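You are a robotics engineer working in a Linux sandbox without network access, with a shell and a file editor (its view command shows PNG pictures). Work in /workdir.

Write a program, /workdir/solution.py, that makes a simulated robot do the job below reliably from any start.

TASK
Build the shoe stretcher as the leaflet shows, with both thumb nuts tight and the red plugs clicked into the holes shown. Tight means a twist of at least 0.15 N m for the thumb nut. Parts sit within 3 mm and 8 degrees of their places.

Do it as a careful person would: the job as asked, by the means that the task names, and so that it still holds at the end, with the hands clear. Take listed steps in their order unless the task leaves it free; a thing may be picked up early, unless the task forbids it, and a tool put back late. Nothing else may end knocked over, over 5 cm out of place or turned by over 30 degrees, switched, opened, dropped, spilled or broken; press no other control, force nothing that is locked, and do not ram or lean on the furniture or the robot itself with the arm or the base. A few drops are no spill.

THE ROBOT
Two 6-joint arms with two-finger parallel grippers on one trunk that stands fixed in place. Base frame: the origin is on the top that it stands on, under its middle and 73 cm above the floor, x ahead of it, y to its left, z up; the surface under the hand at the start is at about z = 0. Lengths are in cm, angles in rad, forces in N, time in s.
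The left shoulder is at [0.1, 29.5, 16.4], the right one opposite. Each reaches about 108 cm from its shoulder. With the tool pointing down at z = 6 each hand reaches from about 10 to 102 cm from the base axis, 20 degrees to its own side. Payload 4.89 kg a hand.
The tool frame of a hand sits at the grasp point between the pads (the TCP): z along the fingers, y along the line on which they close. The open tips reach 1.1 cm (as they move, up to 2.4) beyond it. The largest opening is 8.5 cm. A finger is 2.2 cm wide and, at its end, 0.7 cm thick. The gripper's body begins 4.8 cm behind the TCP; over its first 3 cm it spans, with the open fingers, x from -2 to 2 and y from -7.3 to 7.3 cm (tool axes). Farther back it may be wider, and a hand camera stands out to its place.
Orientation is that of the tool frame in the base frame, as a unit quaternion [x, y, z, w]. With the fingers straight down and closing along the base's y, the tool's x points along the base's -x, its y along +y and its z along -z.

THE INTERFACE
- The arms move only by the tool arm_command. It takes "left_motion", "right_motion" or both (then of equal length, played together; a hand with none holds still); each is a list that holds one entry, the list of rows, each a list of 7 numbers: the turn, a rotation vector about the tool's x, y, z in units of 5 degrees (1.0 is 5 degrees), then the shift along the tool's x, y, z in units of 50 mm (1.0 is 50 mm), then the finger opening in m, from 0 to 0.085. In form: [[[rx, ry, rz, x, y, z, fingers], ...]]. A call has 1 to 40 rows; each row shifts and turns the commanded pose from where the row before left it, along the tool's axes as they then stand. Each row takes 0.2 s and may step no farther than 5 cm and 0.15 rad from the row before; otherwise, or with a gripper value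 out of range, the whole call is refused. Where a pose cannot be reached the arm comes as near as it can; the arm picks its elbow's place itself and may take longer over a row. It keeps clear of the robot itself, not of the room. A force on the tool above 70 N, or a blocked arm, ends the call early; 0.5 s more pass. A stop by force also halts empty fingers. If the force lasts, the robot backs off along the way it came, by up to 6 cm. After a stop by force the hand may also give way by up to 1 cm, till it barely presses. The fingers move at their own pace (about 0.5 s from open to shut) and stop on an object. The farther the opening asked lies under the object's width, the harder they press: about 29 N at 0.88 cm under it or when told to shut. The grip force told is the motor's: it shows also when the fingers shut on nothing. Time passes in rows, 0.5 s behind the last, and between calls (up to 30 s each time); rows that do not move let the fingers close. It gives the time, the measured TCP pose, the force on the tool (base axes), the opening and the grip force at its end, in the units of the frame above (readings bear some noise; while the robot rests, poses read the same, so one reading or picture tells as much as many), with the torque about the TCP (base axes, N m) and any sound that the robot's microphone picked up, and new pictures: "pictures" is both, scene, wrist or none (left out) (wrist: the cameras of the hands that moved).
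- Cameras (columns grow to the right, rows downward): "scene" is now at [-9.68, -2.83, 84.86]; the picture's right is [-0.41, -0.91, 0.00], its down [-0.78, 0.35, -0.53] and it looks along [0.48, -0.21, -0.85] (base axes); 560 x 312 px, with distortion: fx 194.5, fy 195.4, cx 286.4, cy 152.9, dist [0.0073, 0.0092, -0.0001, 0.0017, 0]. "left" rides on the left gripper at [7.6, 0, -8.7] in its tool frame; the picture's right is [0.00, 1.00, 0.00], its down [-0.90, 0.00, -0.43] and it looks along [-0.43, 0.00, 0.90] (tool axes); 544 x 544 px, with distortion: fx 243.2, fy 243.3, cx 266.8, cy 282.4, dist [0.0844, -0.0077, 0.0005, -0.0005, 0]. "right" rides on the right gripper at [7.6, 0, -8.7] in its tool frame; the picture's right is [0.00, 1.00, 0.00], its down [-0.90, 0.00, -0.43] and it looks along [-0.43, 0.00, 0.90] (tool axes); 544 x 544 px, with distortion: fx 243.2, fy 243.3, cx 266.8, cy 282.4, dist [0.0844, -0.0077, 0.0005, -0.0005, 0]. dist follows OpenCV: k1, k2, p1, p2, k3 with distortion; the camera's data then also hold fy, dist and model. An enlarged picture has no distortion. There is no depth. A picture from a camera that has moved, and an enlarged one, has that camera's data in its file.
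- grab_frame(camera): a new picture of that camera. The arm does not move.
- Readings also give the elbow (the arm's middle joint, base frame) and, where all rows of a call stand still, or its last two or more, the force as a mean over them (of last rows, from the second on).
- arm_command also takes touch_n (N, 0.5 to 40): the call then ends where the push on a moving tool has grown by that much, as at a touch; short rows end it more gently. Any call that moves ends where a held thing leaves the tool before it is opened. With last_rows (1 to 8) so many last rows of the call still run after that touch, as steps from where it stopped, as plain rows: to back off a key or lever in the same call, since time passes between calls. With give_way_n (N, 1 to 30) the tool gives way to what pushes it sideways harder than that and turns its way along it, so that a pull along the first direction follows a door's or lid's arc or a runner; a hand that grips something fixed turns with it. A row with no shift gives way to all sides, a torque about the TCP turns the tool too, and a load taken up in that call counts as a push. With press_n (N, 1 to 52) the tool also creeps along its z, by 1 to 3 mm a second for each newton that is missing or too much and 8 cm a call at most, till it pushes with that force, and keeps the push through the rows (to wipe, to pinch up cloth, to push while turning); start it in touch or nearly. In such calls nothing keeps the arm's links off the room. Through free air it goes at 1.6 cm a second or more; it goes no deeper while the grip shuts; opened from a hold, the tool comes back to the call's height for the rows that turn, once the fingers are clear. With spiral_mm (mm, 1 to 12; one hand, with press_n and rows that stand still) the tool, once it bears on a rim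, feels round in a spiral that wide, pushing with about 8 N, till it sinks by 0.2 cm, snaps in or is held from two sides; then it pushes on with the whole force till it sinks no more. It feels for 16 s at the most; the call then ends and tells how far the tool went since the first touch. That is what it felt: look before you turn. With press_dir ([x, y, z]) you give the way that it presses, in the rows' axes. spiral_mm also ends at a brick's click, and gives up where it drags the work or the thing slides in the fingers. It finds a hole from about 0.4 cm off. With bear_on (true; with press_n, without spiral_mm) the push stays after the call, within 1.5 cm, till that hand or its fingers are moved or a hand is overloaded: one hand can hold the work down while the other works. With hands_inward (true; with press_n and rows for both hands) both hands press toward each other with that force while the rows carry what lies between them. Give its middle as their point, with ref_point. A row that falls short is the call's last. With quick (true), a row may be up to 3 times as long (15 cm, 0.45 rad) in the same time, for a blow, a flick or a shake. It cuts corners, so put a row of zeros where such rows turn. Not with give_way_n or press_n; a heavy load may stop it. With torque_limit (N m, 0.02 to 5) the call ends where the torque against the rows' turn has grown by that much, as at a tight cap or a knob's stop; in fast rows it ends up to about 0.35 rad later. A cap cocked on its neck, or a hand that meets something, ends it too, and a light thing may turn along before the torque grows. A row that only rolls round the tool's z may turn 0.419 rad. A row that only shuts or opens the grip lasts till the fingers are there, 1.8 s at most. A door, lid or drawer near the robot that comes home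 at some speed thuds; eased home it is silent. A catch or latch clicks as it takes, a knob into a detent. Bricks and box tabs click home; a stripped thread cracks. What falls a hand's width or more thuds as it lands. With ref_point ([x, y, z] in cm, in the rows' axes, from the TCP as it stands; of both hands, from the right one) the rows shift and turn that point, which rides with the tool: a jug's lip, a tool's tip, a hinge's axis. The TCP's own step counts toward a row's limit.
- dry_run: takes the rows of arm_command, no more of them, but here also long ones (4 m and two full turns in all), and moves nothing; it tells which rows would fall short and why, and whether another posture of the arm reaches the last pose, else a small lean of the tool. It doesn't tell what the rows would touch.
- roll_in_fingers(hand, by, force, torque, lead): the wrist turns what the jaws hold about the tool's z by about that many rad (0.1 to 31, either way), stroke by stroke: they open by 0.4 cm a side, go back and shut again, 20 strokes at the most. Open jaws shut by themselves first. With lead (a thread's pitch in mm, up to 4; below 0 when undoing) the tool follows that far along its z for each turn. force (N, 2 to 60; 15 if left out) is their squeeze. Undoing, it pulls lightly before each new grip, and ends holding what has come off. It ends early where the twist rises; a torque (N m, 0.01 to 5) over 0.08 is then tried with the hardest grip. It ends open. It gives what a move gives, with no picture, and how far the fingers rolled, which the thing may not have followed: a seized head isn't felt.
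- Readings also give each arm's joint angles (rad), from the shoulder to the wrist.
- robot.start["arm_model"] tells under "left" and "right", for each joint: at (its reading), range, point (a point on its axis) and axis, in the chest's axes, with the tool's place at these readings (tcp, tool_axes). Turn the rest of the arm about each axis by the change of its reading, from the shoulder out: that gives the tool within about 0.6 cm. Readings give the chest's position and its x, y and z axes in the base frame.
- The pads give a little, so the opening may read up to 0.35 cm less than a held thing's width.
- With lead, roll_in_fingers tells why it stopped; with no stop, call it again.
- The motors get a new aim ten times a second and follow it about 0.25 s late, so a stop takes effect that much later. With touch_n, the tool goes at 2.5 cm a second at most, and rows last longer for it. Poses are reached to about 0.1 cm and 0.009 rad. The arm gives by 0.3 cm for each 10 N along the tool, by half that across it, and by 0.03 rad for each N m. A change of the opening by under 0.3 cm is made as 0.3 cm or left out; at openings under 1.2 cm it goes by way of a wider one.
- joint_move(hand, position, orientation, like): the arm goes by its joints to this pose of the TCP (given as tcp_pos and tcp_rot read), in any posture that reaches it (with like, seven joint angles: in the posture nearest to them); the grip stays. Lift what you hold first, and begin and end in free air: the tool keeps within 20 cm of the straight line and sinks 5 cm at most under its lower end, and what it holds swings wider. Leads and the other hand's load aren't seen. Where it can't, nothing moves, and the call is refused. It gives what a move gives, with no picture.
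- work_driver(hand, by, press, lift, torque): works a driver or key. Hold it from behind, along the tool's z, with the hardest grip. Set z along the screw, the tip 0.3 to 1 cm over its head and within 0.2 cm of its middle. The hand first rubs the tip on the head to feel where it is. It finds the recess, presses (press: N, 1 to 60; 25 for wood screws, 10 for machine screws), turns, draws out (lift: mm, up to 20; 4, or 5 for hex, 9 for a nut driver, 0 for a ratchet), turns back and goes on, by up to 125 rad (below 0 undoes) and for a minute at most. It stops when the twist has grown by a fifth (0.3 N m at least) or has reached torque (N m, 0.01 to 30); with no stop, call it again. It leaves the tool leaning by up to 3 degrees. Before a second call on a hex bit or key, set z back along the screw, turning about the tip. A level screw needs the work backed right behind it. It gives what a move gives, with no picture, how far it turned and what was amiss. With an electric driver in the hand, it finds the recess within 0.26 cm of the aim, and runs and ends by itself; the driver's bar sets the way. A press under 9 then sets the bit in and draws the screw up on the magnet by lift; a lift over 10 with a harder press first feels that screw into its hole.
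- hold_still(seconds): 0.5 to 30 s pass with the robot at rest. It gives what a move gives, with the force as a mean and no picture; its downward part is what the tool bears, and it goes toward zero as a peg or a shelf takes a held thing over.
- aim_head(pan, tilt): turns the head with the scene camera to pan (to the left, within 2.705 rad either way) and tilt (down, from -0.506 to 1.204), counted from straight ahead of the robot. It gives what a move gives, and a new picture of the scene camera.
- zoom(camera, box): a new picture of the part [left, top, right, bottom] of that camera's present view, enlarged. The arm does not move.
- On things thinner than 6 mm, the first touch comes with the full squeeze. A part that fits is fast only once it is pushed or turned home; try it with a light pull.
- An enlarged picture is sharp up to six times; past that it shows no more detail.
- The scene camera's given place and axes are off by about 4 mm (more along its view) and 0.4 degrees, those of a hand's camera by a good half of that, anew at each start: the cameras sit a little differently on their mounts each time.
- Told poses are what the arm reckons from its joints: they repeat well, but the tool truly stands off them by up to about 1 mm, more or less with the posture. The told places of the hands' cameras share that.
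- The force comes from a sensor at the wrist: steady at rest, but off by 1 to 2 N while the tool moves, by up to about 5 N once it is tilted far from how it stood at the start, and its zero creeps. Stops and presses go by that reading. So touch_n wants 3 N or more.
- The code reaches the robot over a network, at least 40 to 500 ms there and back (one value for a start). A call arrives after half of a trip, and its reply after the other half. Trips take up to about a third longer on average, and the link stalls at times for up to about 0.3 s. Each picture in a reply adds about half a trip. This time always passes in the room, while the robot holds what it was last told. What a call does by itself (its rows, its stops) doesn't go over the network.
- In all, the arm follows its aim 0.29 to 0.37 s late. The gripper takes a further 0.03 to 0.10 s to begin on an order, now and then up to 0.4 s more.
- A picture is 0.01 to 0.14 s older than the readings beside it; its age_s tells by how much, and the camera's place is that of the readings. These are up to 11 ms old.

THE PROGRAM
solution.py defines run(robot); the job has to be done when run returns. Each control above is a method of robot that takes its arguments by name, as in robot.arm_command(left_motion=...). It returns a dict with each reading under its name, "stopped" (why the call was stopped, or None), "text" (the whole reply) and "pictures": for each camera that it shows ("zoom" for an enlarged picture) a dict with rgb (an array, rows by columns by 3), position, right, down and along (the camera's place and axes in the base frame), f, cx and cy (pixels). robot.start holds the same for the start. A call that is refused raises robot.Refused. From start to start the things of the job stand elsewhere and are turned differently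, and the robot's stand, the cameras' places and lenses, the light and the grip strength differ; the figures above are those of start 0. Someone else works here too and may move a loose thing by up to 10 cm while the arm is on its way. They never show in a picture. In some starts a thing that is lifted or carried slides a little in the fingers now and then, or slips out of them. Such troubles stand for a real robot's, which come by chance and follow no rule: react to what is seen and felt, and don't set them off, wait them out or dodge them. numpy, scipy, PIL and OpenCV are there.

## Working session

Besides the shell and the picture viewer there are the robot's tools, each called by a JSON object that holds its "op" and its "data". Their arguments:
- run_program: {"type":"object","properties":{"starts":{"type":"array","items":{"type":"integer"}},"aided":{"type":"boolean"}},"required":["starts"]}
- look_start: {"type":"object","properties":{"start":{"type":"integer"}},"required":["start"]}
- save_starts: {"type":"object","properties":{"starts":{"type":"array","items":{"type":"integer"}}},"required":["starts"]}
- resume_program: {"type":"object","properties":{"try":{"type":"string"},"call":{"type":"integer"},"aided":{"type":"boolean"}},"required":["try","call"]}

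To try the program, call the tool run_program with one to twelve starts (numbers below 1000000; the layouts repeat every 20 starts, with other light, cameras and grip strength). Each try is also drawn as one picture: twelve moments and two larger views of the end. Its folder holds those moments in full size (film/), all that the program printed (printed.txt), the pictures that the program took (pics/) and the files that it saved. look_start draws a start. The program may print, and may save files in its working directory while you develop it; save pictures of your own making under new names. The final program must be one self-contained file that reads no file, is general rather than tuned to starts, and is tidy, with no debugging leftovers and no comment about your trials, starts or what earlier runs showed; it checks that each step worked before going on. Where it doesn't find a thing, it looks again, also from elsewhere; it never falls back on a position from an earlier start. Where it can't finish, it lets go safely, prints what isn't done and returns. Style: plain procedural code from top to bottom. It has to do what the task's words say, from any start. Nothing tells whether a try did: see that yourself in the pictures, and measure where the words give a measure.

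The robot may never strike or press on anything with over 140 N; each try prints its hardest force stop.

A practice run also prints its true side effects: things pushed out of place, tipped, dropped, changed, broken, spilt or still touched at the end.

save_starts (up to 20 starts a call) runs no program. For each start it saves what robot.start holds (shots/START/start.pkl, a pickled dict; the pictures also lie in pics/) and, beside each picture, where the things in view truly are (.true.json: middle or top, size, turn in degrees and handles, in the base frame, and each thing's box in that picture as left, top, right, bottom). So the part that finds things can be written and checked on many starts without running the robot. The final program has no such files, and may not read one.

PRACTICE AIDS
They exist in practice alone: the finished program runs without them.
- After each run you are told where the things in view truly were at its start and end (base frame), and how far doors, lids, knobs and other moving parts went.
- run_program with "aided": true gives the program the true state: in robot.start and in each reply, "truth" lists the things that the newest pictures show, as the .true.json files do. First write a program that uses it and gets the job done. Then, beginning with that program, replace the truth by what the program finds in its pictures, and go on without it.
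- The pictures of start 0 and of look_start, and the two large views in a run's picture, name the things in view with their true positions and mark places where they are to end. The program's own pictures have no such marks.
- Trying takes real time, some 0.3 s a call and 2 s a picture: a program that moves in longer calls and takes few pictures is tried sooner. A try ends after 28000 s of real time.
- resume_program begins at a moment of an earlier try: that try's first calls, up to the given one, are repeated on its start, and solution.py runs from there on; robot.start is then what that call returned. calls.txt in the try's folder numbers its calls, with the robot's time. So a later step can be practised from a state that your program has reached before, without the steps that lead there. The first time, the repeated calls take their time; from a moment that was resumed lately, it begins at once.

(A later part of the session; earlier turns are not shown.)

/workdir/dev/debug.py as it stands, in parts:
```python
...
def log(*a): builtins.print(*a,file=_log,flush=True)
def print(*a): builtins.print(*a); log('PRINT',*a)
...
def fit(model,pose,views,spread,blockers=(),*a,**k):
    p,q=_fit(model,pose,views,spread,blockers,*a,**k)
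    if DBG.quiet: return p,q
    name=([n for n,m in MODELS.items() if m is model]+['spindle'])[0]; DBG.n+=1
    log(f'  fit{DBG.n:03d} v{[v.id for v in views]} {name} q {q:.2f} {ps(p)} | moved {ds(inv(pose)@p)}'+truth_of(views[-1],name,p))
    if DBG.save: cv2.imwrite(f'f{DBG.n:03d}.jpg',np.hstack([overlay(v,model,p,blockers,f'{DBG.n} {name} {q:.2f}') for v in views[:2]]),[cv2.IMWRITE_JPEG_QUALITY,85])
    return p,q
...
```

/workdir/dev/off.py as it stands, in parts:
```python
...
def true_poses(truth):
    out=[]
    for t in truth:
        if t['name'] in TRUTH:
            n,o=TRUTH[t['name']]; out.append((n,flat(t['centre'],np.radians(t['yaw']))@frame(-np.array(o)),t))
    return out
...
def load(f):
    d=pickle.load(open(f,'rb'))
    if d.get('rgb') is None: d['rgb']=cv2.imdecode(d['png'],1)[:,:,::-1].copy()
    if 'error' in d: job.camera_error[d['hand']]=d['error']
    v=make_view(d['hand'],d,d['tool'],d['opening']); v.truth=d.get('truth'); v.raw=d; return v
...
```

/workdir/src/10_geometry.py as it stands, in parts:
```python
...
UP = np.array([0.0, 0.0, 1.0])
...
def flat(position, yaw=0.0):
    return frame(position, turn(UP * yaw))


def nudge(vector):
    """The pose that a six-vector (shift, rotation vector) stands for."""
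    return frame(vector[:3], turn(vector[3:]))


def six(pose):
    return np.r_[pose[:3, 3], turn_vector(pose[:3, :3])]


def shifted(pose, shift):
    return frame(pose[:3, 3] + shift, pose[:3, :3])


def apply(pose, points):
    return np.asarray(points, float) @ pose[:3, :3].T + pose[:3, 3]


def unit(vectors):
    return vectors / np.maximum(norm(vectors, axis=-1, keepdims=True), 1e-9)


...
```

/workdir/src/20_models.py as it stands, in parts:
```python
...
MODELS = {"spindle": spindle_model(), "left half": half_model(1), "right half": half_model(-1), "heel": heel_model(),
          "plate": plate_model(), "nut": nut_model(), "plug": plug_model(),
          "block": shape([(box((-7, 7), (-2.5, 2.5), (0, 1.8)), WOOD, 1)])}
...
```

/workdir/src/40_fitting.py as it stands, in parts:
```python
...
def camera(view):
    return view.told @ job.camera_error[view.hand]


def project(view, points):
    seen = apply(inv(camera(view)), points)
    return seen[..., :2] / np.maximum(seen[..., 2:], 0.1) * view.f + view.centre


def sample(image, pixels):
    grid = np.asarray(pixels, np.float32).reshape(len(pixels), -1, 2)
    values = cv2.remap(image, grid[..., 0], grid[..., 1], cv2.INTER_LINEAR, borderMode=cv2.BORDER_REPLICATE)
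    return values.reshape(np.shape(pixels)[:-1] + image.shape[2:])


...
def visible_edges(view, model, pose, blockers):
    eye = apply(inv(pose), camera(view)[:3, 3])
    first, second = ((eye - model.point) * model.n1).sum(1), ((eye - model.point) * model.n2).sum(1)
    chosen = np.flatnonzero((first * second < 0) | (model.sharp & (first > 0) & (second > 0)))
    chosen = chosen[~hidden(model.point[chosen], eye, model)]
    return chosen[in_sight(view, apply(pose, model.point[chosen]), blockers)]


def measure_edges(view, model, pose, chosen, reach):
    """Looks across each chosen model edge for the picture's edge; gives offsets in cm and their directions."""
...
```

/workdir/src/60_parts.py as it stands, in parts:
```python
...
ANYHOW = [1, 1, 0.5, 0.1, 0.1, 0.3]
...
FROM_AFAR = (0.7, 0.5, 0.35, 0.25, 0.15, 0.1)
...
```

```bash
cd /workdir && d=$(ls -d runs/013*start68) && sed -n 241,410p $d/log.txt | cut -c1-250
```

```text
== fit_half left half 1 [493s]
== take left left half [493s]
== inspect left left half [493s]
   #202 t396 R 20  [ 38.16 -52.04  27.98] y0.1 F[0.11, -0.17, 0.16] T[-0.07, 0.06, -0.01] w3.56 g0.1 
   #204 t400 L 12  [37.37 25.3  15.43] y-6.1 F[0.06, -0.67, 0.23] T[0.05, -0.04, 0.0] w5.12 g0.0 
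  fit040 v[57] left half q 0.73 [28.97 31.86  1.06] yaw -85.0 lean [0.2 0.2] | moved [-0.04  0.01  0.04] [-0.1  0.1 -0.1] | true-fit [-0.02 -0.11 -0.04] yaw -85.0 tilt 0
   #207 t405 L 15  [29.78 27.   12.36] y-84.6 F[0.23, -0.04, 0.35] T[0.02, 0.04, 0.01] w5.72 g0.1 
   #208 t408 L 12 {'touch_n': 8} [29.75 26.98  7.6 ] y-85.1 F[0.04, -0.23, 0.33] T[0.07, 0.02, 0.01] w5.72 g0.0 
  fit041 v[57, 58] left half q 0.75 [28.95 31.86  1.07] yaw -85.0 lean [0.3 0.2] | moved [-0.01 -0.02  0.04] [-0.2  0.3 -0. ] | true-fit [-0.01 -0.1  -0.04] yaw -85.0 tilt 0
  fit042 v[58] left half q 0.80 [28.94 31.84  1.04] yaw -85.0 lean [0.2 0.2] | moved [ 0.02 -0.02 -0.03] [ 0.1 -0.1 -0. ] | true-fit [ 0.01 -0.09 -0.02] yaw -85.0 tilt 0
   #210 t410 L 3  [29.77 27.08  7.49] y-85.1 F[0.32, 0.26, 0.36] T[-0.04, 0.02, 0.01] w5.72 g0.1 
   #211 t412 L 3  [29.75 26.98  7.58] y-85.1 F[0.13, 0.0, 0.0] T[-0.02, 0.04, 0.0] w5.72 g0.1 
   #212 t415 L 9 {'touch_n': 6} [29.71 27.    4.63] y-85.1 F[0.01, 0.14, 0.37] T[-0.02, 0.0, 0.02] w5.72 g0.1 
   #213 t416 L 1  [29.69 27.01  4.65] y-85.1 F[-0.37, 0.34, 1.01] T[0.02, 0.02, 0.01] w3.87 g38.3 
   #214 t418 L 6  [29.72 26.97  6.07] y-85.1 F[-0.62, -0.13, -1.24] T[0.04, -0.08, -0.02] w3.87 g38.7 
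   #215 t420 L 6  [29.73 26.94 12.31] y-85.1 F[-0.13, -0.14, -0.89] T[0.09, 0.02, 0.0] w3.87 g39.0 
  fit043 v[59] left half q 0.81 [29.03 31.79  8.68] yaw -85.9 lean [0.1 0.4] | moved [ 0.01  0.07 -0.04] [-0.4  0.1 -0.9] | true-fit [-0.   -0.12  0.04] yaw -86.0 tilt 0
== put_on left spindle [524s]
   #219 t426 L 19  [28.42 -9.22 12.16] y-84.2 F[0.3, 0.04, -0.9] T[-0.06, 0.07, 0.0] w3.87 g39.0 
  fit044 v[60] spindle q 0.83 [31.34 -2.81  1.06] yaw -85.0 lean [ 0.1 -0.1] | moved [-0.03  0.01  0.01] [ 0.1  0.1 -0.1] | true-fit [-0.05  0.04 -0.02] yaw -85.0 tilt 0
  fit045 v[60] spindle q 0.84 [31.34 -2.81  1.07] yaw -85.0 lean [ 0.2 -0.1] | moved [-0. -0.  0.] [0. 0. 0.] | true-fit [-0.04  0.04 -0.03] yaw -85.0 tilt 0
   #221 t429 L 7  [34.23 -7.43 11.8 ] y-84.2 F[0.18, 0.11, -0.5] T[-0.03, 0.04, 0.01] w3.87 g38.7 
  fit046 v[61] left half q 0.83 [33.47 -2.6   8.2 ] yaw -85.0 lean [0.2 0.1] | moved [ 0.01 -0.01  0.03] [-0.   0.1  0. ] | true-fit [-0.02 -0.14  0.03] yaw -85.0 tilt 0
   #223 t431 L 3  [34.13 -7.43 10.88] y-84.2 F[0.14, -0.12, -1.18] T[0.04, 0.04, 0.01] w3.87 g38.2 
  fit047 v[62] left half q 0.82 [33.41 -2.62  7.28] yaw -85.0 lean [ 0.2 -0.4] | moved [0.01 0.01 0.02] [0.  0.1 0. ] | true-fit [-0.04 -0.13 -0.06] yaw -85.0 tilt 1
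   #225 t441 L 40 {'touch_n': 6} [34.22 -7.47  5.25] y-84.2 F[0.4, 0.6, 0.6] T[-0.09, 0.01, 0.01] w3.87 g38.2 stopped in row 40 (left hand): the force on the tool changed by as much as was asked; the commanded pose now lies on the row's line, as far 
   <- put_on [0.   2.1  0.38] yaw 0.0 lean [0. 0.]
   #226 t443 L 1  [34.22 -7.47  5.25] y-84.2 F[-0.04, 0.5, 0.44] T[-0.1, -0.02, 0.01] w4.21 g0.1 
   #227 t445 L 7  [34.19 -7.44 12.29] y-84.2 F[-0.59, 0.54, -0.15] T[-0.08, -0.09, -0.02] w4.21 g0.0 
== press_down left [566s]
   #228 t447 L 3  [34.18 -8.2  12.29] y-85.4 F[-0.1, 0.35, 0.2] T[-0.09, -0.01, -0.01] w0.0 g29.4 
   #229 t450 L 11 {'touch_n': 8} [34.07 -8.2   8.  ] y-84.8 F[-0.03, 0.4, 0.22] T[-0.07, -0.04, 0.01] w0.0 g28.5 
   #230 t454 L 16 {'touch_n': 4} [34.09 -8.24  6.38] y-84.8 F[0.1, 0.0, 0.5] T[0.03, 0.0, 0.01] w0.0 g29.1 stopped in row 15 (left hand): the force on the tool changed by as much as was asked; the commanded pose now lies on the row's line, as far alo
   #231 t455 L 5 {'press_n': 12} [34.09 -8.25  6.36] y-84.8 F[-2.02, 2.55, 11.46] T[0.14, 0.05, 0.01] w0.0 g28.4 
   #232 t458 L 6  [34.05 -8.22 11.84] y-84.8 F[-0.47, -0.06, -0.06] T[0.04, -0.07, -0.03] w4.0 g0.1 
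   <- press_down -0.08030882556822228
== check_seat left left half [587s]
  fit048 v[63] spindle q 0.87 [31.34 -2.78  1.04] yaw -85.2 lean [0.1 0.1] | moved [-0.03  0.01 -0.02] [-0.2 -0.1 -0.2] | true-fit [-0.07 -0.    0.01] yaw -85.0 tilt 0
  fit049 v[63] left half q 0.75 [33.41 -2.66  1.45] yaw -85.3 lean [ 0.2 -0.3] | moved [ 0.05 -0.03  0.04] [ 0.4  0.1 -0.1] | true-fit [-0.01 -0.08 -0.03] yaw -85.0 tilt 0
== fit_half right half -1 [589s]
== take right right half [589s]
== inspect right right half [589s]
   #234 t463 L 20  [38.03 52.01 27.79] y-0.0 F[-0.02, 0.32, 0.11] T[0.06, 0.01, 0.01] w4.0 g0.1 
   #236 t467 R 12  [ 31.81 -26.44  15.15] y4.7 F[-0.07, 0.3, 0.11] T[0.08, -0.04, -0.01] w3.56 g0.0 
  fit050 v[64] right half q 0.74 [ 26.35 -21.39   1.05] yaw -105.3 lean [ 0.  -0.3] | moved [-0.26  0.1   0.17] [ 0.4 -0.1  0. ] | true-fit [-0.09 -0.   -0.04] yaw -105.0 tilt 0
   #239 t473 R 19  [ 24.77 -25.99  12.28] y-105.5 F[0.12, 0.14, 0.0] T[-0.01, 0.06, 0.0] w5.77 g0.2 
   #240 t476 R 12 {'touch_n': 8} [ 24.69 -25.96   7.6 ] y-105.5 F[-0.01, 0.2, 0.66] T[-0.02, -0.01, 0.0] w5.77 g0.0 
  fit051 v[64, 65] right half q 0.75 [ 26.34 -21.39   1.09] yaw -105.3 lean [ 0.1 -0.4] | moved [-0.   -0.    0.06] [0.4 0.3 0. ] | true-fit [-0.07 -0.   -0.06] yaw -105.0 tilt 0
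  fit052 v[65] right half q 0.80 [ 26.3  -21.4    1.07] yaw -105.4 lean [ 0.1 -0.2] | moved [ 0.02 -0.03 -0.03] [-0.2 -0.1 -0. ] | true-fit [-0.05  0.   -0.05] yaw -105.0 tilt 0
   #242 t478 R 3  [ 24.69 -25.95   7.61] y-105.0 F[-0.2, 0.14, 0.52] T[-0.03, 0.02, -0.01] w5.77 g0.2 
   #243 t481 R 9 {'touch_n': 6} [ 24.66 -25.98   4.61] y-105.0 F[-0.09, 0.13, 0.46] T[0.01, -0.04, 0.0] w5.77 g0.0 
   #244 t483 R 1  [ 24.66 -25.98   4.64] y-105.0 F[-0.74, -0.17, 2.1] T[-0.01, -0.03, -0.03] w3.87 g38.4 
   #245 t485 R 6  [ 24.67 -26.     6.1 ] y-105.0 F[-0.09, 0.14, -1.24] T[-0.06, 0.02, -0.02] w3.87 g38.7 
   #246 t487 R 6  [ 24.74 -26.02  12.3 ] y-105.0 F[-0.38, -0.15, -1.09] T[-0.01, -0.02, -0.03] w3.87 g38.6 
  fit053 v[66] right half q 0.84 [ 26.34 -21.42   8.71] yaw -104.6 lean [0.2 0. ] | moved [ 0.01 -0.01 -0.04] [-0.1  0.2  0.7] | true-fit [-0.06 -0.05  0.  ] yaw -105.0 tilt 0
== put_on right spindle [620s]
   #250 t491 R 11  [24.22 -9.37 12.27] y-85.5 F[-0.04, 0.15, -0.95] T[0.04, 0.0, 0.0] w3.87 g38.9 
  fit054 v[67] spindle q 0.59 [31.35 -2.88  1.05] yaw -85.1 lean [-0.1  0. ] | moved [ 0.1  -0.01  0.01] [ 0.1 -0.1  0.1] | true-fit [-0.06  0.1   0.  ] yaw -85.0 tilt 0
  fit055 v[67] spindle q 0.64 [31.34 -2.88  1.06] yaw -85.1 lean [-0.1  0.1] | moved [-0.   -0.    0.01] [-0.1  0.   0. ] | true-fit [-0.06  0.09 -0.  ] yaw -85.0 tilt 0
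   #252 t494 R 7  [29.31 -7.99 11.85] y-85.5 F[-0.13, 0.17, -0.91] T[0.04, -0.01, 0.0] w3.87 g38.7 
  fit056 v[68] right half q 0.83 [29.28 -3.16  8.22] yaw -85.2 lean [-0.2 -0.1] | moved [ 0.01 -0.02 -0.  ] [ 0.2  0.1 -0. ] | true-fit [ 0.   -0.04 -0.05] yaw -85.0 tilt 0
   #254 t496 R 3  [29.34 -7.86 10.85] y-85.5 F[0.06, 0.12, -1.07] T[-0.05, 0.04, 0.01] w3.87 g38.8 
  fit057 v[69] right half q 0.84 [29.3  -3.05  7.24] yaw -85.2 lean [-0.2 -0.1] | moved [ 0.02 -0.    0.02] [-0.1  0.   0. ] | true-fit [-0.03 -0.05 -0.06] yaw -85.0 tilt 0
   #256 t499 R 7  [29.3  -7.87 10.84] y-85.5 F[-0.03, -0.06, -1.21] T[0.05, 0.03, -0.01] w3.87 g39.2 
   #257 t507 R 40 {'touch_n': 6} [29.29 -7.91  5.76] y-85.5 F[-0.1, 0.1, -0.1] T[-0.03, 0.03, 0.0] w3.87 g39.1 stopped in row 37 (right hand): the force on the tool changed by as much as was asked; the commanded pose now lies on the row's line, as fa
   <- put_on [ 0.   -2.1   0.38] yaw 0.0 lean [0. 0.]
   #258 t509 R 1  [29.29 -7.91  5.76] y-85.5 F[0.16, 0.2, 0.3] T[-0.04, 0.01, 0.0] w4.21 g0.0 
   #259 t511 R 7  [29.29 -7.95 12.29] y-85.5 F[-0.55, -0.07, -0.08] T[0.02, -0.02, -0.03] w4.21 g0.0 
== press_down right [662s]
   #260 t518 R 28  [29.49 -8.65 12.29] y94.9 F[-0.13, 0.27, 0.52] T[-0.04, 0.07, -0.01] w0.0 g29.2 
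   #261 t521 R 11 {'touch_n': 8} [29.51 -8.64  7.99] y94.9 F[-0.05, 0.35, 0.43] T[-0.02, 0.02, 0.01] w0.0 g28.6 
   #262 t525 R 16 {'touch_n': 4} [29.54 -8.64  6.36] y94.9 F[-0.2, -0.1, 1.0] T[0.01, -0.02, 0.0] w0.0 g28.9 stopped in row 15 (right hand): the force on the tool changed by as much as was asked; the commanded pose now lies on the row's line, as far 
   #263 t527 R 5 {'press_n': 12} [29.55 -8.64  6.34] y94.9 F[-2.58, -2.3, 11.42] T[0.01, 0.0, 0.0] w0.0 g28.7 
   #264 t529 R 6  [29.56 -8.62 11.98] y94.9 F[-0.25, -0.2, -0.1] T[0.02, 0.01, -0.02] w4.0 g0.1 
   <- press_down -0.10657922250494956
== check_seat right right half [688s]
  fit058 v[70] spindle q 0.70 [31.43 -2.9   1.08] yaw -84.5 lean [-0.2 -0.2] | moved [0.02 0.08 0.03] [ 0.2 -0.2  0.7] | true-fit [-0.08  0.11 -0.02] yaw -85.0 tilt 0
  fit059 v[70] right half q 0.74 [29.35 -3.03  1.41] yaw -84.7 lean [0.2 0. ] | moved [-0.07  0.02 -0.04] [-0.2  0.4 -0.3] | true-fit [-0.03 -0.06  0.  ] yaw -85.0 tilt 0
== fit_plate [689s]
== take left plate [689s]
== inspect left plate [689s]
   #266 t534 R 17  [ 38.01 -51.91  28.11] y0.1 F[-0.39, 0.04, 0.2] T[-0.08, 0.01, 0.0] w4.0 g0.1 
   #268 t539 L 17  [48.88  3.35 14.07] y-28.7 F[0.37, -0.3, 0.22] T[-0.07, 0.08, -0.01] w4.0 g0.1 
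  fit060 v[71] plate q 0.87 [42.52  7.05  1.61] yaw 89.7 lean [ 0.5 -0.2] | moved [ 0.06 -0.24  0.04] [-0.3 -0.5  0.1] | true-fit [-0.02 -0.05  0.14] yaw -90.0 tilt 0
   #271 t542 L 8  [42.55  7.06 12.29] y0.0 F[-0.31, -0.26, 0.26] T[0.08, -0.05, -0.01] w4.6 g0.0 
   #272 t547 L 17 {'touch_n': 8} [42.51  7.06  4.92] y-0.5 F[-0.09, 0.05, 0.45] T[0.02, 0.0, 0.01] w4.6 g0.0 
  fit061 v[71, 72] plate q 0.84 [42.52  7.04  1.66] yaw -90.3 lean [-0.8 -0.5] | moved [0.01 0.   0.05] [ 0.5 -0.8 -0.1] | true-fit [-0.02 -0.04  0.09] yaw -90.0 tilt 0
  fit062 v[72] plate q 0.81 [42.49  7.03  1.7 ] yaw -90.3 lean [-0.8 -0.3] | moved [ 0.01 -0.02  0.03] [-0.1  0.   0.1] | true-fit [ 0.01 -0.03  0.05] yaw -90.0 tilt 0
   #274 t549 L 3  [42.51  7.06  4.92] y-0.5 F[-0.24, 0.14, 0.48] T[-0.01, -0.05, 0.01] w4.6 g0.1 
   #275 t551 L 5 {'touch_n': 6} [42.52  7.07  3.71] y-0.5 F[0.27, -0.29, 0.27] T[0.01, 0.02, 0.02] w4.6 g0.1 
   #276 t552 L 1  [42.51  7.07  3.71] y-0.5 F[0.13, -0.16, 0.61] T[0.06, 0.09, 0.01] w2.81 g38.8 
   #277 t554 L 6  [42.47  7.04  5.2 ] y-0.5 F[-0.13, -0.5, -0.29] T[0.12, 0.0, 0.0] w2.81 g38.4 
   #278 t556 L 6  [42.5   7.05 12.29] y-0.5 F[-0.55, -0.41, -0.75] T[0.1, -0.07, -0.01] w2.81 g38.5 
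  fit063 v[73] plate q 0.93 [42.54  7.05 10.23] yaw -90.4 lean [-0.  -0.4] | moved [ 0.    0.04 -0.02] [ 0.4 -0.  -0.1] | true-fit [-0.04 -0.05  0.02] yaw -90.0 tilt 0
== put_on left spindle [719s]
   #282 t561 L 11  [37.96 -7.78 12.28] y5.5 F[0.15, -0.48, -0.29] T[-0.02, 0.09, 0.01] w2.81 g38.3 
  fit064 v[74] spindle q 0.73 [31.43 -2.77  1.05] yaw -84.6 lean [0.1 0.1] | moved [-0.13  0.01 -0.03] [-0.3  0.3 -0.1] | true-fit [-0.1  -0.01 -0.01] yaw -85.0 tilt 0
  fit065 v[74] spindle q 0.85 [31.39 -2.76  1.06] yaw -84.9 lean [0.1 0. ] | moved [-0.01 -0.04  0.01] [ 0.  -0.  -0.3] | true-fit [-0.09 -0.01 -0.02] yaw -85.0 tilt 0
   #284 t564 L 8  [31.33 -2.78 10.27] y5.0 F[-0.23, -0.16, -0.41] T[-0.01, -0.03, 0.01] w2.81 g38.4 
  fit066 v[75] plate q 0.81 [31.3  -2.79  8.22] yaw -84.9 lean [0.1 0.3] | moved [ 0.01 -0.05  0.02] [-0.1 -0.  -0. ] | true-fit [-0.   -0.01  0.03] yaw -85.0 tilt 1
   #286 t566 L 3  [31.42 -2.8   9.31] y5.4 F[-0.53, -0.24, 0.17] T[0.09, -0.09, 0.0] w2.81 g38.7 
  fit067 v[76] plate q 0.79 [31.42 -2.8   7.26] yaw -84.4 lean [-0.  -0.1] | moved [-0.01  0.03 -0.01] [ 0.1 -0.   0.2] | true-fit [-0.02  0.   -0.01] yaw -84.0 tilt 0
   #288 t569 L 7  [31.33 -2.78  9.26] y5.3 F[-0.25, -0.13, -0.73] T[0.05, -0.02, -0.01] w2.81 g39.2 
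   #289 t571 L 7  [31.39 -2.75  9.31] y5.4 F[-0.21, -0.33, -0.42] T[0.01, 0.0, -0.01] w2.81 g39.0 
   #290 t575 L 15 {'touch_n': 6} [31.43 -2.78  7.96] y5.3 F[-0.6, -1.0, 0.7] T[0.08, -0.1, 0.01] w2.81 g39.4 stopped in row 12 (left hand): the force on the tool changed by as much as was asked; the commanded pose now lies on the row's line, as far a
   <- put_on [0.   0.   4.58] yaw 0.0 lean [0. 0.]
   #291 t576 L 1  [31.43 -2.77  7.96] y5.3 F[-0.67, -0.62, 0.04] T[0.08, -0.04, 0.0] w3.59 g0.2 
   #292 t578 L 5  [31.41 -2.77 12.32] y5.3 F[-0.63, -0.07, -0.2] T[0.04, -0.11, -0.02] w3.59 g0.1 
== check_seat left plate [760s]
  fit068 v[77] spindle q 0.70 [31.4  -2.79  1.03] yaw -84.6 lean [-0.1 -0.1] | moved [ 0.03 -0.03 -0.02] [ 0.1 -0.2 -0. ] | true-fit [-0.07  0.01  0.03] yaw -85.0 tilt 0
  fit069 v[77] plate q 0.82 [31.4  -2.84  5.68] yaw -84.7 lean [-0.2  0.9] | moved [0.05 0.   0.07] [-1.   0.  -0.1] | true-fit [ 0.    0.04 -0.03] yaw -84.0 tilt 0
== fit_nut nut 1 1 [762s]
== take left nut 1 [762s]
== inspect left nut 1 [762s]
   #295 t583 L 14  [52.78 30.26 13.95] y2.1 F[-0.14, 0.35, 0.09] T[0.03, -0.08, 0.0] w3.59 g0.0 
  fit070 v[78] nut q 0.93 [45.27 30.07  0.86] yaw -0.1 lean [-0.1 -0.1] | moved [ 0.11  0.13 -0.01] [-0.1 -0.2 -0. ] | true-fit [ 0.03 -0.07  0.14] yaw 101.0 tilt 0
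   #298 t586 L 6  [45.22 30.03 12.26] y-0.1 F[-0.54, -0.22, -0.28] T[0.08, 0.0, 0.01] w4.08 g0.0 
   #299 t590 L 16 {'touch_n': 8} [45.25 30.05  5.3 ] y0.0 F[-0.51, -0.05, -0.14] T[0.04, -0.11, 0.01] w4.08 g0.0 
  fit071 v[78, 79] nut q 0.89 [45.26 30.07  1.01] yaw -1.0 lean [0.2 0.2] | moved [-0.    0.    0.15] [ 0.2  0.2 -0.9] | true-fit [ 0.03 -0.07 -0.01] yaw 101.0 tilt 0
  fit072 v[79] nut q 0.87 [45.28 30.07  0.97] yaw -1.6 lean [0.2 0.2] | moved [ 0.02 -0.   -0.04] [ 0.   0.  -0.6] | true-fit [ 0.01 -0.06  0.03] yaw 101.0 tilt 0
   #301 t592 L 3  [45.29 30.06  5.41] y-1.3 F[-0.14, -0.02, -0.25] T[0.04, 0.02, 0.0] w4.08 g0.0 
   #302 t594 L 5 {'touch_n': 6} [45.29 30.04  3.99] y-1.3 F[0.05, 0.1, -0.27] T[0.0, 0.0, 0.01] w4.08 g0.2 
   #303 t596 L 1  [45.29 30.04  4.  ] y-1.3 F[-0.22, -0.02, 0.78] T[0.05, -0.02, 0.02] w2.24 g38.5 
   #304 t598 L 6  [45.27 30.06  5.46] y-1.3 F[0.27, -0.36, -0.03] T[0.07, 0.08, -0.02] w2.24 g38.5 
   #305 t600 L 6  [45.23 30.04 12.26] y-1.3 F[-0.98, -0.37, -0.29] T[0.04, -0.09, -0.01] w2.24 g38.9 
  fit073 v[80] nut q 0.83 [45.21 30.05  9.25] yaw -1.0 lean [0.3 0.9] | moved [ 0.    0.01 -0.03] [ 0.2  0.9 -0. ] | true-fit [-0.02 -0.05  0.05] yaw 102.0 tilt 0
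== put_on left spindle [784s]
   #309 t607 L 22  [ 32.49 -10.64  12.41] y-54.6 F[0.3, -0.43, -0.22] T[-0.05, 0.1, -0.01] w2.24 g38.8 
  fit074 v[81] spindle q 0.71 [31.46 -2.78  1.02] yaw -84.5 lean [0.4 0. ] | moved [-0.01  0.07 -0.01] [-0.   0.5  0.1] | true-fit [-0.13  0.02 -0.  ] yaw -85.0 tilt 0
  fit075 v[81] spindle q 0.88 [31.43 -2.73  1.03] yaw -84.9 lean [ 0.3 -0.1] | moved [-0.05 -0.03  0.01] [ 0.1 -0.1 -0.4] | true-fit [-0.12 -0.03 -0.01] yaw -85.0 tilt 0
   #311 t610 L 8  [33.56 -2.57 11.25] y-55.2 F[0.11, -0.41, -0.58] T[0.01, 0.03, 0.02] w2.24 g38.6 
  fit076 v[82] nut q 0.88 [33.57 -2.62  8.22] yaw -55.0 lean [0.6 0.2] | moved [ 0.05 -0.03 -0.02] [ 0.   0.1 -0.1] | true-fit [-0.07  0.03  0.08] yaw 48.0 tilt 0
   #313 t612 L 3  [33.45 -2.46 10.27] y-55.2 F[-0.59, -0.49, -0.12] T[0.08, -0.1, 0.02] w2.24 g39.1 
  fit077 v[83] nut q 0.88 [33.48 -2.55  7.22] yaw -55.0 lean [0.6 0.4] | moved [ 0.05 -0.01 -0.02] [-0.1  0.2  0. ] | true-fit [-0.09  0.06  0.08] yaw 48.0 tilt 0
   #315 t615 L 13 {'touch_n': 6} [33.51 -2.47  9.48] y-55.4 F[0.7, -1.0, 0.2] T[0.07, 0.01, -0.11] w2.21 g38.1 stopped in row 9 (left hand): the force on the tool changed by as much as was asked; the commanded pose now lies on the row's line, as far 
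   <- put_on [0.   2.1  4.88] yaw 30.0 lean [0. 0.]
   #316 t616 L 1  [33.5  -2.47  9.47] y-55.4 F[0.15, -0.65, 0.28] T[0.1, 0.03, 0.02] w3.17 g0.1 
   #317 t618 L 4  [33.5  -2.47 12.33] y-55.4 F[-0.2, -0.56, -0.23] T[0.15, 0.01, -0.02] w3.17 g0.1 
== screw_tight nut 1 [806s]
== hold_knob [806s]
== inspect left spindle [806s]
   #319 t621 L 6  [36.71 -5.67 16.27] y-43.2 F[-0.29, 0.02, 0.29] T[-0.05, -0.01, 0.01] w3.17 g0.1 
  fit078 v[84] spindle q 0.66 [31.46 -2.72  1.09] yaw -84.3 lean [0.4 0.2] | moved [-0.06  0.01  0.06] [-0.1 -0.   0.2] | true-fit [-0.02 -0.04 -0.06] yaw -84.0 tilt 0
   #322 t625 L 11  [29.84 14.15 12.3 ] y-84.4 F[0.0, -0.37, -0.27] T[0.12, -0.06, 0.0] w4.37 g0.0 
   #323 t628 L 13 {'touch_n': 8} [29.81 14.14  7.26] y-84.6 F[0.14, -0.8, 0.15] T[0.21, -0.06, 0.01] w4.37 g0.0 
   #324 t630 L 3  [29.75 14.13  7.28] y-83.9 F[-0.31, -1.01, 0.46] T[0.22, -0.11, 0.03] w4.37 g0.1 
   #325 t633 L 8 {'touch_n': 6} [29.78 14.14  4.26] y-83.9 F[0.45, -0.92, -0.05] T[0.16, -0.04, -0.02] w4.37 g0.1 
   #326 t635 L 1  [29.77 14.15  4.28] y-84.0 F[-0.13, -0.35, 0.56] T[0.1, -0.07, -0.01] w3.04 g37.7 
   #327 t640 R 18  [33.5  -2.51 12.26] y35.7 F[-0.21, 0.89, 0.36] T[0.0, -0.04, 0.01] w3.28 g0.1 
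  fit079 v[85] spindle q 0.70 [31.47 -2.85  1.03] yaw -84.2 lean [-0.   0.3] | moved [ 0.11 -0.01 -0.07] [-0.3  0.   0.1] | true-fit [-0.03  0.08  0.02] yaw -84.0 tilt 0
  fit080 v[85] nut q 0.91 [33.57 -2.61  6.43] yaw 35.7 lean [-0.  0.] | moved [-0.    0.03 -0.05] [-0.  0. -0.] | true-fit [-0.07  0.01  0.07] yaw 51.0 tilt 0
   #329 t642 R 3  [33.6  -2.59 10.9 ] y35.7 F[-0.34, 0.27, 0.33] T[-0.03, -0.05, 0.0] w3.28 g0.0 
   #330 t644 R 5 {'touch_n': 6} [33.63 -2.61  9.47] y35.7 F[-0.28, 0.15, 0.48] T[-0.01, 0.0, 0.0] w3.28 g0.0 
   #331 t706 R roll_in_fingers {'hand': 'right', 'by': 31, 'force': 15, 'torque': 0.25, 'lead': 1.0} [33.5  -2.58  9.1 ] y-114.5 F[-0.22, 0.18, 0.23] T[-0.04, 0.0, -0.01] w3.33 g0.1 
      > fingers rolled: 18.326 | strokes: 7
   #332 t766 R roll_in_fingers {'hand': 'right', 'by': 31, 'force': 15, 'torque': 0.25, 'lead': 1.0} [33.52 -2.56  8.71] y-114.7 F[-0.36, 0.04, 0.04] T[0.04, -0.03, -0.01] w3.25 g0.1 
      > fingers rolled: 15.708 | strokes: 6
   #333 t800 R roll_in_fingers {'hand': 'right', 'by': 31, 'force': 15, 'torque': 0.25, 'lead': 1.0} [33.46 -2.6   8.62] y51.5 F[-0.72, 0.09, -0.02] T[-0.02, -0.08, -0.01] w3.25 g0.2 the twist at the wrist rose to the torque asked for
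      > fingers rolled: 4.189 | strokes: 4 | stopped: the twist at the wrist rose to the torque asked for
   #334 t802 R 1  [33.45 -2.6   8.63] y51.4 F[-0.97, -0.11, 0.63] T[0.03, 0.07, -0.01] w2.13 g34.9 
   #335 t803 R 4  [33.45 -2.59  8.63] y49.8 F[-0.22, 0.11, 0.2] T[-0.01, -0.16, 0.14] w2.13 g34.6 
   #336 t805 R 4  [33.45 -2.59  8.63] y48.2 F[-0.23, 0.18, 0.14] T[0.09, -0.07, 0.19] w2.16 g35.3 
   #337 t807 R 4  [33.44 -2.59  8.62] y45.9 F[-0.29, 0.24, 0.1] T[-0.08, -0.01, 0.25] w2.16 g35.6 
   #338 t808 R 1  [33.44 -2.59  8.62] y45.3 F[-0.51, 0.24, -0.07] T[-0.02, -0.07, -0.01] w3.35 g0.2 
   #339 t810 R 5  [33.47 -2.57 12.28] y45.3 F[-0.61, 0.08, -0.13] T[-0.03, -0.08, -0.02] w3.35 g0.1 
   #340 t812 L 1  [29.77 14.14  4.28] y-84.0 F[0.14, -0.88, -0.07] T[0.14, -0.01, -0.02] w4.45 g0.1 
   #341 t814 L 8  [29.7  14.22 12.27] y-84.0 F[0.56, -1.01, -0.37] T[0.13, 0.03, -0.06] w4.45 g0.0 
== check_seat right nut 1 [1419s]
  fit081 v[86] spindle q 0.72 [31.38 -2.81  0.98] yaw -84.6 lean [0.2 0.3] | moved [-0.05 -0.09 -0.05] [ 0.   0.2 -0.5] | true-fit [-0.07  0.04  0.06] yaw -85.0 tilt 0
  fit082 v[86] nut q 0.86 [33.46 -2.6   5.83] yaw -84.7 lean [-0.1  0.2] | moved [-0.03 -0.03 -0.02] [ 0.1 -0.3 -0. ] | true-fit [-0.07 -0.    0.07] yaw 26.0 tilt 0
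```

```bash
cd /workdir && ls runs/013_start17 | grep -v '^[fv][0-9]' ; for s in 0 6 17; do echo "--- $s"; cat runs/013_start$s/printed.txt | cut -c1-200 | head -12; done; grep -n "tune_camera left" -A22 runs/013_start0/log.txt | head -30 | cut -c1-220
```

```text
calls.txt
film
film.png
log.txt
pics
printed.txt
solution.py
--- 0
tune_camera: the views of the spindle do not agree
tune_camera: the views of the spindle do not agree
tune_camera: the views of the spindle do not agree
tune_camera: the views of the spindle do not agree
tune_camera: the views of the spindle do not agree
Stopped, as the views of the spindle do not agree. Not fitted: left half, right half, plate, nut 1, nut 2, heel, plug 1, plug 2, plug 3.
--- 6
fit_half: the right hand has no grip on the left half
fit_half: the right hand has no grip on the left half
fit_half: the right hand has no grip on the left half
fit_half: the right hand has no grip on the left half
fit_half: the right hand has no grip on the left half
Stopped, as the right hand has no grip on the left half. Not fitted: left half, right half, plate, nut 1, nut 2, heel, plug 1, plug 2, plug 3.
--- 17
fit_nut: the right hand has no grip on the nut 2
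fit_nut: the right hand has no grip on the nut 2
fit_nut: the right hand has no grip on the nut 2
fit_nut: the right hand has no grip on the nut 2
fit_nut: the right hand has no grip on the nut 2
Stopped, as the right hand has no grip on the nut 2. Not fitted: nut 2, heel, plug 1, plug 2, plug 3.
81:== tune_camera left [94s]
82-== inspect left spindle [94s]
83-   #54 t79 R 28  [ 38.06 -52.07  27.89] y0.1 F[0.43, -0.51, 0.14] T[0.03, 0.05, 0.0] w8.53 g0.1 
84-   #56 t84 L 23  [ 30.61 -18.94  16.3 ] y-56.4 F[-0.1, -0.22, -0.12] T[-0.08, -0.02, 0.0] w8.53 g0.1 
85-  fit010 v[28] spindle q 0.76 [ 21.65 -12.99   1.12] yaw -175.9 lean [0.2 0.2] | moved [ 0.45 -0.06  0.04] [-0.1 -0.6  0.1] | true-fit [ 0.45 -0.01 -0.05] yaw -176.0 tilt 0
86-   #59 t87 L 6  [ 25.69 -16.83  16.24] y-43.2 F[0.16, 0.18, -0.35] T[0.04, 0.06, 0.01] w8.53 g0.1 
87-  fit011 v[29] spindle q 0.77 [ 21.69 -13.09   1.1 ] yaw -175.9 lean [-0.2 -0.2] | moved [-0.04  0.1  -0.02] [0.5 0.4 0.1] | true-fit [ 0.43  0.06 -0.06] yaw -176.0 tilt 0
88-   #62 t90 L 10  [ 23.17 -13.16  14.08] y-9.1 F[0.84, 0.55, -0.83] T[-0.04, 0.15, 0.02] w8.53 g0.1 
89-  fit012 v[30] spindle q 0.79 [ 21.8  -13.28   1.14] yaw -175.8 lean [-0.  -0.4] | moved [-0.13  0.3   0.03] [0.3 0.6 0.1] | true-fit [ 0.33  0.25 -0.13] yaw -176.0 tilt 0
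90-   #65 t93 L 12  [ 24.18 -10.66  15.99] y42.7 F[0.22, 0.19, -0.42] T[-0.01, 0.0, -0.01] w8.53 g0.0 
91-  fit013 v[31] spindle q 0.43 [ 22.07 -13.06   1.09] yaw -176.4 lean [5.6 0.1] | moved [-0.41  0.1  -0.02] [-5.3  0.5 -0.4] | true-fit [ 0.04  0.37 -0.05] yaw -176.0 tilt 0
92-   #68 t98 L 18  [ 21.63 -13.02  16.91] y-60.7 F[0.83, 0.74, -0.77] T[-0.13, 0.1, -0.07] w8.53 g0.1 
93-  fit014 v[32] spindle q 0.68 [ 21.7  -12.97   1.02] yaw -175.9 lean [0.1 0.2] | moved [-0.05 -0.02 -0.1 ] [ 0.1  0.1 -0. ] | true-fit [ 0.41 -0.05  0.04] yaw -176.0 tilt 0
94-   #70 dry left hand would fall short: row 3, 4 (row 3: the arm would meet the other arm; short by 0.3 cm and 0.087 rad; no clear posture reaches the last pose from here; it does with the tool turned by [-0.227,
95-   #72 t102 L 18  [ 18.48 -14.07  15.97] y-163.8 F[0.43, 0.3, -0.19] T[-0.04, 0.06, 0.0] w8.53 g0.1 
96-  fit015 v[33] spindle q 0.81 [ 22.19 -12.67   1.12] yaw -176.0 lean [ 0.5 -0. ] | moved [-0.56 -0.28  0.  ] [-0.2  0.2 -0.1] | true-fit [-0.08 -0.32 -0.07] yaw -176.0 tilt 0
97-   #75 t105 L 10  [ 18.51 -11.63  16.01] y156.5 F[0.27, 0.2, -0.02] T[-0.02, 0.03, -0.03] w8.53 g0.0 
98-  fit016 v[34] spindle q 0.57 [ 21.9  -12.82   0.62] yaw -176.2 lean [ 1.4 -4. ] | moved [-0.26 -0.15 -0.5 ] [-0.8  4.3 -0.2] | true-fit [ 0.43 -0.11  0.12] yaw -176.0 tilt 0
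99-   #78 t114 L 40  [22.07 -9.61 15.94] y82.6 F[-0.5, 0.2, -0.6] T[-0.02, -0.09, 0.01] w8.53 g0.1 
100-   #79 t116 L 2  [22.07 -9.61 15.94] y82.5 F[-0.47, 0.17, -0.4] T[0.02, -0.09, 0.01] w8.53 g0.0 
101-  fit017 v[35] spindle q 0.29 [ 21.67 -13.05   0.87] yaw -176.3 lean [4.  0.3] | moved [-0.01  0.06 -0.25] [-3.8  0.2 -0.4] | true-fit [0.43 0.27 0.19] yaw -176.0 tilt 0
102-   #81 dry left hand would fall short: row 4, 5 (row 4: the arm would meet the other arm; short by 0.7 cm and 0.157 rad; no clear posture reaches the last pose from here; it does with the tool turned by [-0.122,
103-   #83 t120 L 14  [ 21.42 -13.02  16.51] y8.0 F[-0.7, 0.0, -0.07] T[0.01, -0.1, 0.01] w8.53 g0.1 
--
113:== tune_camera left [139s]
114-== inspect left spindle [139s]
115-   #90 t127 L 13  [ 30.8  -19.    16.24] y-56.1 F[-0.17, 0.28, -0.14] T[-0.03, -0.05, 0.0] w8.53 g0.1 
116-  fit019 v[37] spindle q 0.76 [ 21.67 -13.     1.15] yaw -175.9 lean [0.2 0.1] | moved [ 0.36 -0.05  0.12] [ 0.  -0.5 -0. ] | true-fit [ 0.44 -0.01 -0.09] yaw -176.0 tilt 0
117-   #93 t130 L 6  [ 25.65 -16.79  16.3 ] y-43.3 F[-0.12, 0.36, -0.16] T[0.01, 0.0, 0.01] w8.53 g0.1 
118-  fit020 v[38] spindle q 0.77 [ 21.67 -13.13   1.07] yaw -175.9 lean [-0.2 -0.2] | moved [ 0.01  0.13 -0.08] [0.4 0.3 0. ] | true-fit [ 0.45  0.09 -0.04] yaw -176.0 tilt 0
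```

View /workdir/start0/pics/000_scene.png

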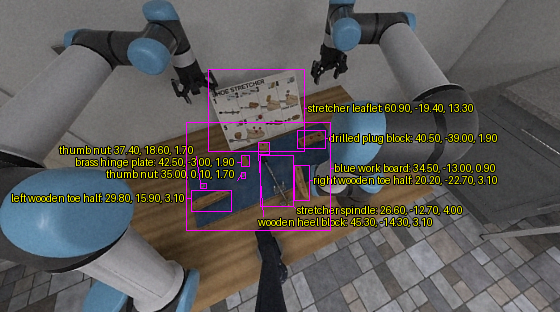

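```bash
cd /workdir && cat > tmp/f1.py <<'EOF'
exec(open('/workdir/dev/off.py').read())
import re
def fit2(model, pose, views, spread, blockers=(), reaches=(0.5, 0.35, 0.25, 0.15, 0.1), expected=None, pivot=None, K=0.5,W=0.35):
    expected = pose if expected is None else expected
    pivot = flat(apply(expected, model.middle)) if pivot is None else pivot
    back, firmness = inv(pivot), np.diag(np.array(spread, float) ** -2)
    share = 0.0
    for reach in reaches:
        chosen = [(view, visible_edges(view, model, pose, blockers)) for view in views]
        found = [measure_edges(view, model, pose, edges, reach) for view, edges in chosen if len(edges) > 5]
        if not found:
            return pose, 0.0
        points, offset, direction, weight, pixel, trust = (
            np.concatenate([getattr(edges, key) for edges in found])
            for key in ("points", "offset", "direction", "weight", "pixel", "trust"))
        direction = direction @ pivot[:3, :3]
        slopes = np.hstack([direction, np.cross(apply(back, points), direction)])
        pull = firmness @ six(back @ expected @ inv(pose) @ pivot)
        change = np.zeros(6)
        noise=max(0.06,K*reach*reach/0.1/4) if K else 0.06
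        for _ in range(5):
            vote = weight * trust / (noise * (1 + ((offset - slopes @ change) / (W * reach + 0.2 * pixel)) ** 2)) ** 2
            change = np.linalg.solve(slopes.T @ (slopes * vote[:, None]) + firmness, slopes.T @ (vote * offset) + pull)
        pose = pivot @ nudge(change) @ back @ pose
        match = np.exp(-((offset - slopes @ change) / (0.05 + 0.5 * pixel)) ** 2)
        share = (weight * trust * match).sum() / max(weight.sum(), 10)
    return pose, share
cases=[]
for s in (0,6,17,68):
    d=f'runs/013_start{s}'
    seen=0
    for l in open(d+'/log.txt'):
        if l.startswith('== lay_spindle') : break
        m=re.match(r'  fit\d+ v\[(\d+)\] spindle q ([\d.]+)',l)
        if m and seen<17: cases.append((d,int(m[1]),float(m[2]))); seen+=1
rng=np.random.default_rng(1)
res={}
for d,i,q0 in cases[::2]:
    v=load(f'{d}/v{i:03d}.pkl')
    tp=[p for n,p,t in true_poses(v.truth) if n=='spindle'][0]; tp[2,3]=1.03
    M=MODELS['spindle']
    ref=max([fit(M,shifted(tp,np.r_[rng.normal(0,.25,2),0]),[v],[1,1,.5,.002,.002,.2],(),FROM_AFAR+(0.1,)) for _ in range(4)],key=lambda a:a[1])
    for k in range(4):
        a=rng.uniform(0,7); p0=shifted(ref[0]@flat([0,0,0],rng.normal(0,0.015)),np.array([np.cos(a),np.sin(a),0])*0.55+UP*rng.normal(0,.1))
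        for name,f in dict(old=lambda:fit(M,p0,[v],[1,1,.5,.03,.03,.2],(),FROM_AFAR+(0.1,)),
              k3=lambda:fit2(M,p0,[v],[1,1,.5,.01,.01,.2],(),FROM_AFAR+(0.1,),K=.3),
              k6=lambda:fit2(M,p0,[v],[1,1,.5,.01,.01,.2],(),FROM_AFAR+(0.1,),K=.6),
              k6w=lambda:fit2(M,p0,[v],[1,1,.5,.01,.01,.2],(),FROM_AFAR+(0.1,),K=.6,W=.6),
              k6r=lambda:fit2(M,p0,[v],[1,1,.5,.01,.01,.2],(),(0.9,0.7,0.5,0.5,0.35,0.25,0.15,0.1),K=.6,W=.5),
              ).items():
            p,q=f(); res.setdefault(name,[]).append((q-ref[1],q))
for n,r in res.items():
    r=np.array(r); print(n,len(r),'bad',(r[:,0]<-0.08).sum(),'meanq',r[:,1].mean().round(3))
EOF
time python tmp/f1.py
```

```text
old 120 bad 26 meanq 0.685
k3 120 bad 23 meanq 0.692
k6 120 bad 23 meanq 0.692
k6w 120 bad 11 meanq 0.731
k6r 120 bad 5 meanq 0.752
real	0m39.150s
user	0m38.502s
sys	0m0.215s
```

```bash
cd /workdir && cat > tmp/f2.py <<'EOF'
exec(open('/workdir/dev/off.py').read())
import re
old_fit=fit
def edge_profiles(view, model, pose, chosen, reach):
    eye = camera(view)
    points = apply(pose, model.point[chosen])
    pixels = project(view, points)
    scale = view.f / ((points - eye[:3, 3]) @ eye[:3, 2])
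    along = project(view, points + 0.01 * model.tangent[chosen] @ pose[:3, :3].T) - pixels
    weight = model.weight[chosen] * norm(along, axis=1) / scale / 0.01
    along = unit(along)
    across = along[:, ::-1] * [1, -1]
    span = int(np.clip(reach * np.median(scale), 3, 40))
    steps = np.arange(-span - 1, span + 2)
    profile = sum(sample(view.soft, (pixels + along * k)[:, None] + across[:, None] * steps[:, None])
                  for k in (-1.5, 0, 1.5)) / 3
    slope = norm(profile[:, 2:] - profile[:, :-2], axis=2)
    direction = across @ eye[:3, :2].T - (across * (pixels - view.centre)).sum(1, keepdims=True) / view.f * eye[:3, 2]
    return Record(points=points,direction=direction,weight=weight,scale=scale,slope=slope,span=span)
def coarse(model,pose,views,spread,blockers,reach,pivot,N=3000,CAP=1.5):
    back=inv(pivot)
    size=norm(model.corners-model.middle,axis=1).max()
    lim=np.minimum(np.array(spread)*2,np.r_[[reach]*3,[reach/size*0.7]*3])
    tries=np.random.default_rng(0).normal(size=(N,6))*lim/2; tries[0]=0
    score=np.zeros(N); W=0
    for view in views:
        ch=visible_edges(view,model,pose,blockers)
        if len(ch)<6: continue
        e=edge_profiles(view,model,pose,ch,reach*1.3)
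        d=e.direction@pivot[:3,:3]; sl=np.hstack([d,np.cross(apply(back,e.points),d)])
        k=np.clip((tries@sl.T*e.scale).round().astype(int)+e.span,0,2*e.span)
        st=cv2.GaussianBlur(np.minimum(e.slope,CAP).astype(np.float32),(0,1),max(0.5,0.04*np.median(e.scale)))
        score+=st[np.arange(len(ch)),k]@e.weight; W+=e.weight.sum()
    return pivot@nudge(tries[score.argmax()])@back@pose
def fit3(model,pose,views,spread,blockers=(),reach=0.8,pivot=None,reaches=(0.3,0.2,0.15,0.1),two=False,**k):
    pivot = flat(apply(pose, model.middle)) if pivot is None else pivot
    p=coarse(model,pose,views,spread,blockers,reach,pivot,**k)
    if two: p=coarse(model,p,views,spread,blockers,reach/2.5,pivot,**k)
    return old_fit(model,p,views,spread,blockers,reaches,pose,pivot)
if __name__=='__main__':
  cases=[]
  for s in (0,6,17,68):
    d=f'runs/013_start{s}'
    seen=0
    for l in open(d+'/log.txt'):
        if l.startswith('== lay_spindle') : break
        m=re.match(r'  fit\d+ v\[(\d+)\] spindle q ([\d.]+)',l)
        if m and seen<17: cases.append((d,int(m[1]),float(m[2]))); seen+=1
  rng=np.random.default_rng(1)
  res={};T={}
  for d,i,q0 in cases[::2]:
    v=load(f'{d}/v{i:03d}.pkl')
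    tp=[p for n,p,t in true_poses(v.truth) if n=='spindle'][0]; tp[2,3]=1.03
    M=MODELS['spindle']
    ref=max([fit(M,shifted(tp,np.r_[rng.normal(0,.25,2),0]),[v],[1,1,.5,.002,.002,.2],(),FROM_AFAR+(0.1,)) for _ in range(4)],key=lambda a:a[1])
    for k in range(4):
        a=rng.uniform(0,7); p0=shifted(ref[0]@flat([0,0,0],rng.normal(0,0.015)),np.array([np.cos(a),np.sin(a),0])*0.6+UP*rng.normal(0,.1))
        S=[1,1,.15,.006,.006,.03]
        for name,f in dict(old=lambda:fit(M,p0,[v],[1,1,.5,.03,.03,.2],(),FROM_AFAR+(0.1,)),
              c=lambda:fit3(M,p0,[v],S),
              c2=lambda:fit3(M,p0,[v],S,two=True,N=1500),
              ccap=lambda:fit3(M,p0,[v],S,CAP=0.8),
              cany=lambda:fit3(M,p0,[v],ANYHOW),
              cany2=lambda:fit3(M,p0,[v],ANYHOW,two=True,N=1500),
              ).items():
            t=time.time(); p,q=f(); T[name]=T.get(name,0)+time.time()-t; res.setdefault(name,[]).append((q-ref[1],q))
  for n,r in res.items():
    r=np.array(r); print(n,len(r),'bad',(r[:,0]<-0.08).sum(),'meanq',r[:,1].mean().round(3),'t',round(T[n]/len(r),3))
EOF
time python tmp/f2.py
```

```text
old 120 bad 42 meanq 0.64 t 0.049
c 120 bad 0 meanq 0.769 t 0.061
c2 120 bad 0 meanq 0.769 t 0.065
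ccap 120 bad 0 meanq 0.769 t 0.059
cany 120 bad 0 meanq 0.769 t 0.06
cany2 120 bad 0 meanq 0.769 t 0.065
real	0m50.080s
user	1m30.476s
sys	0m2.100s
```

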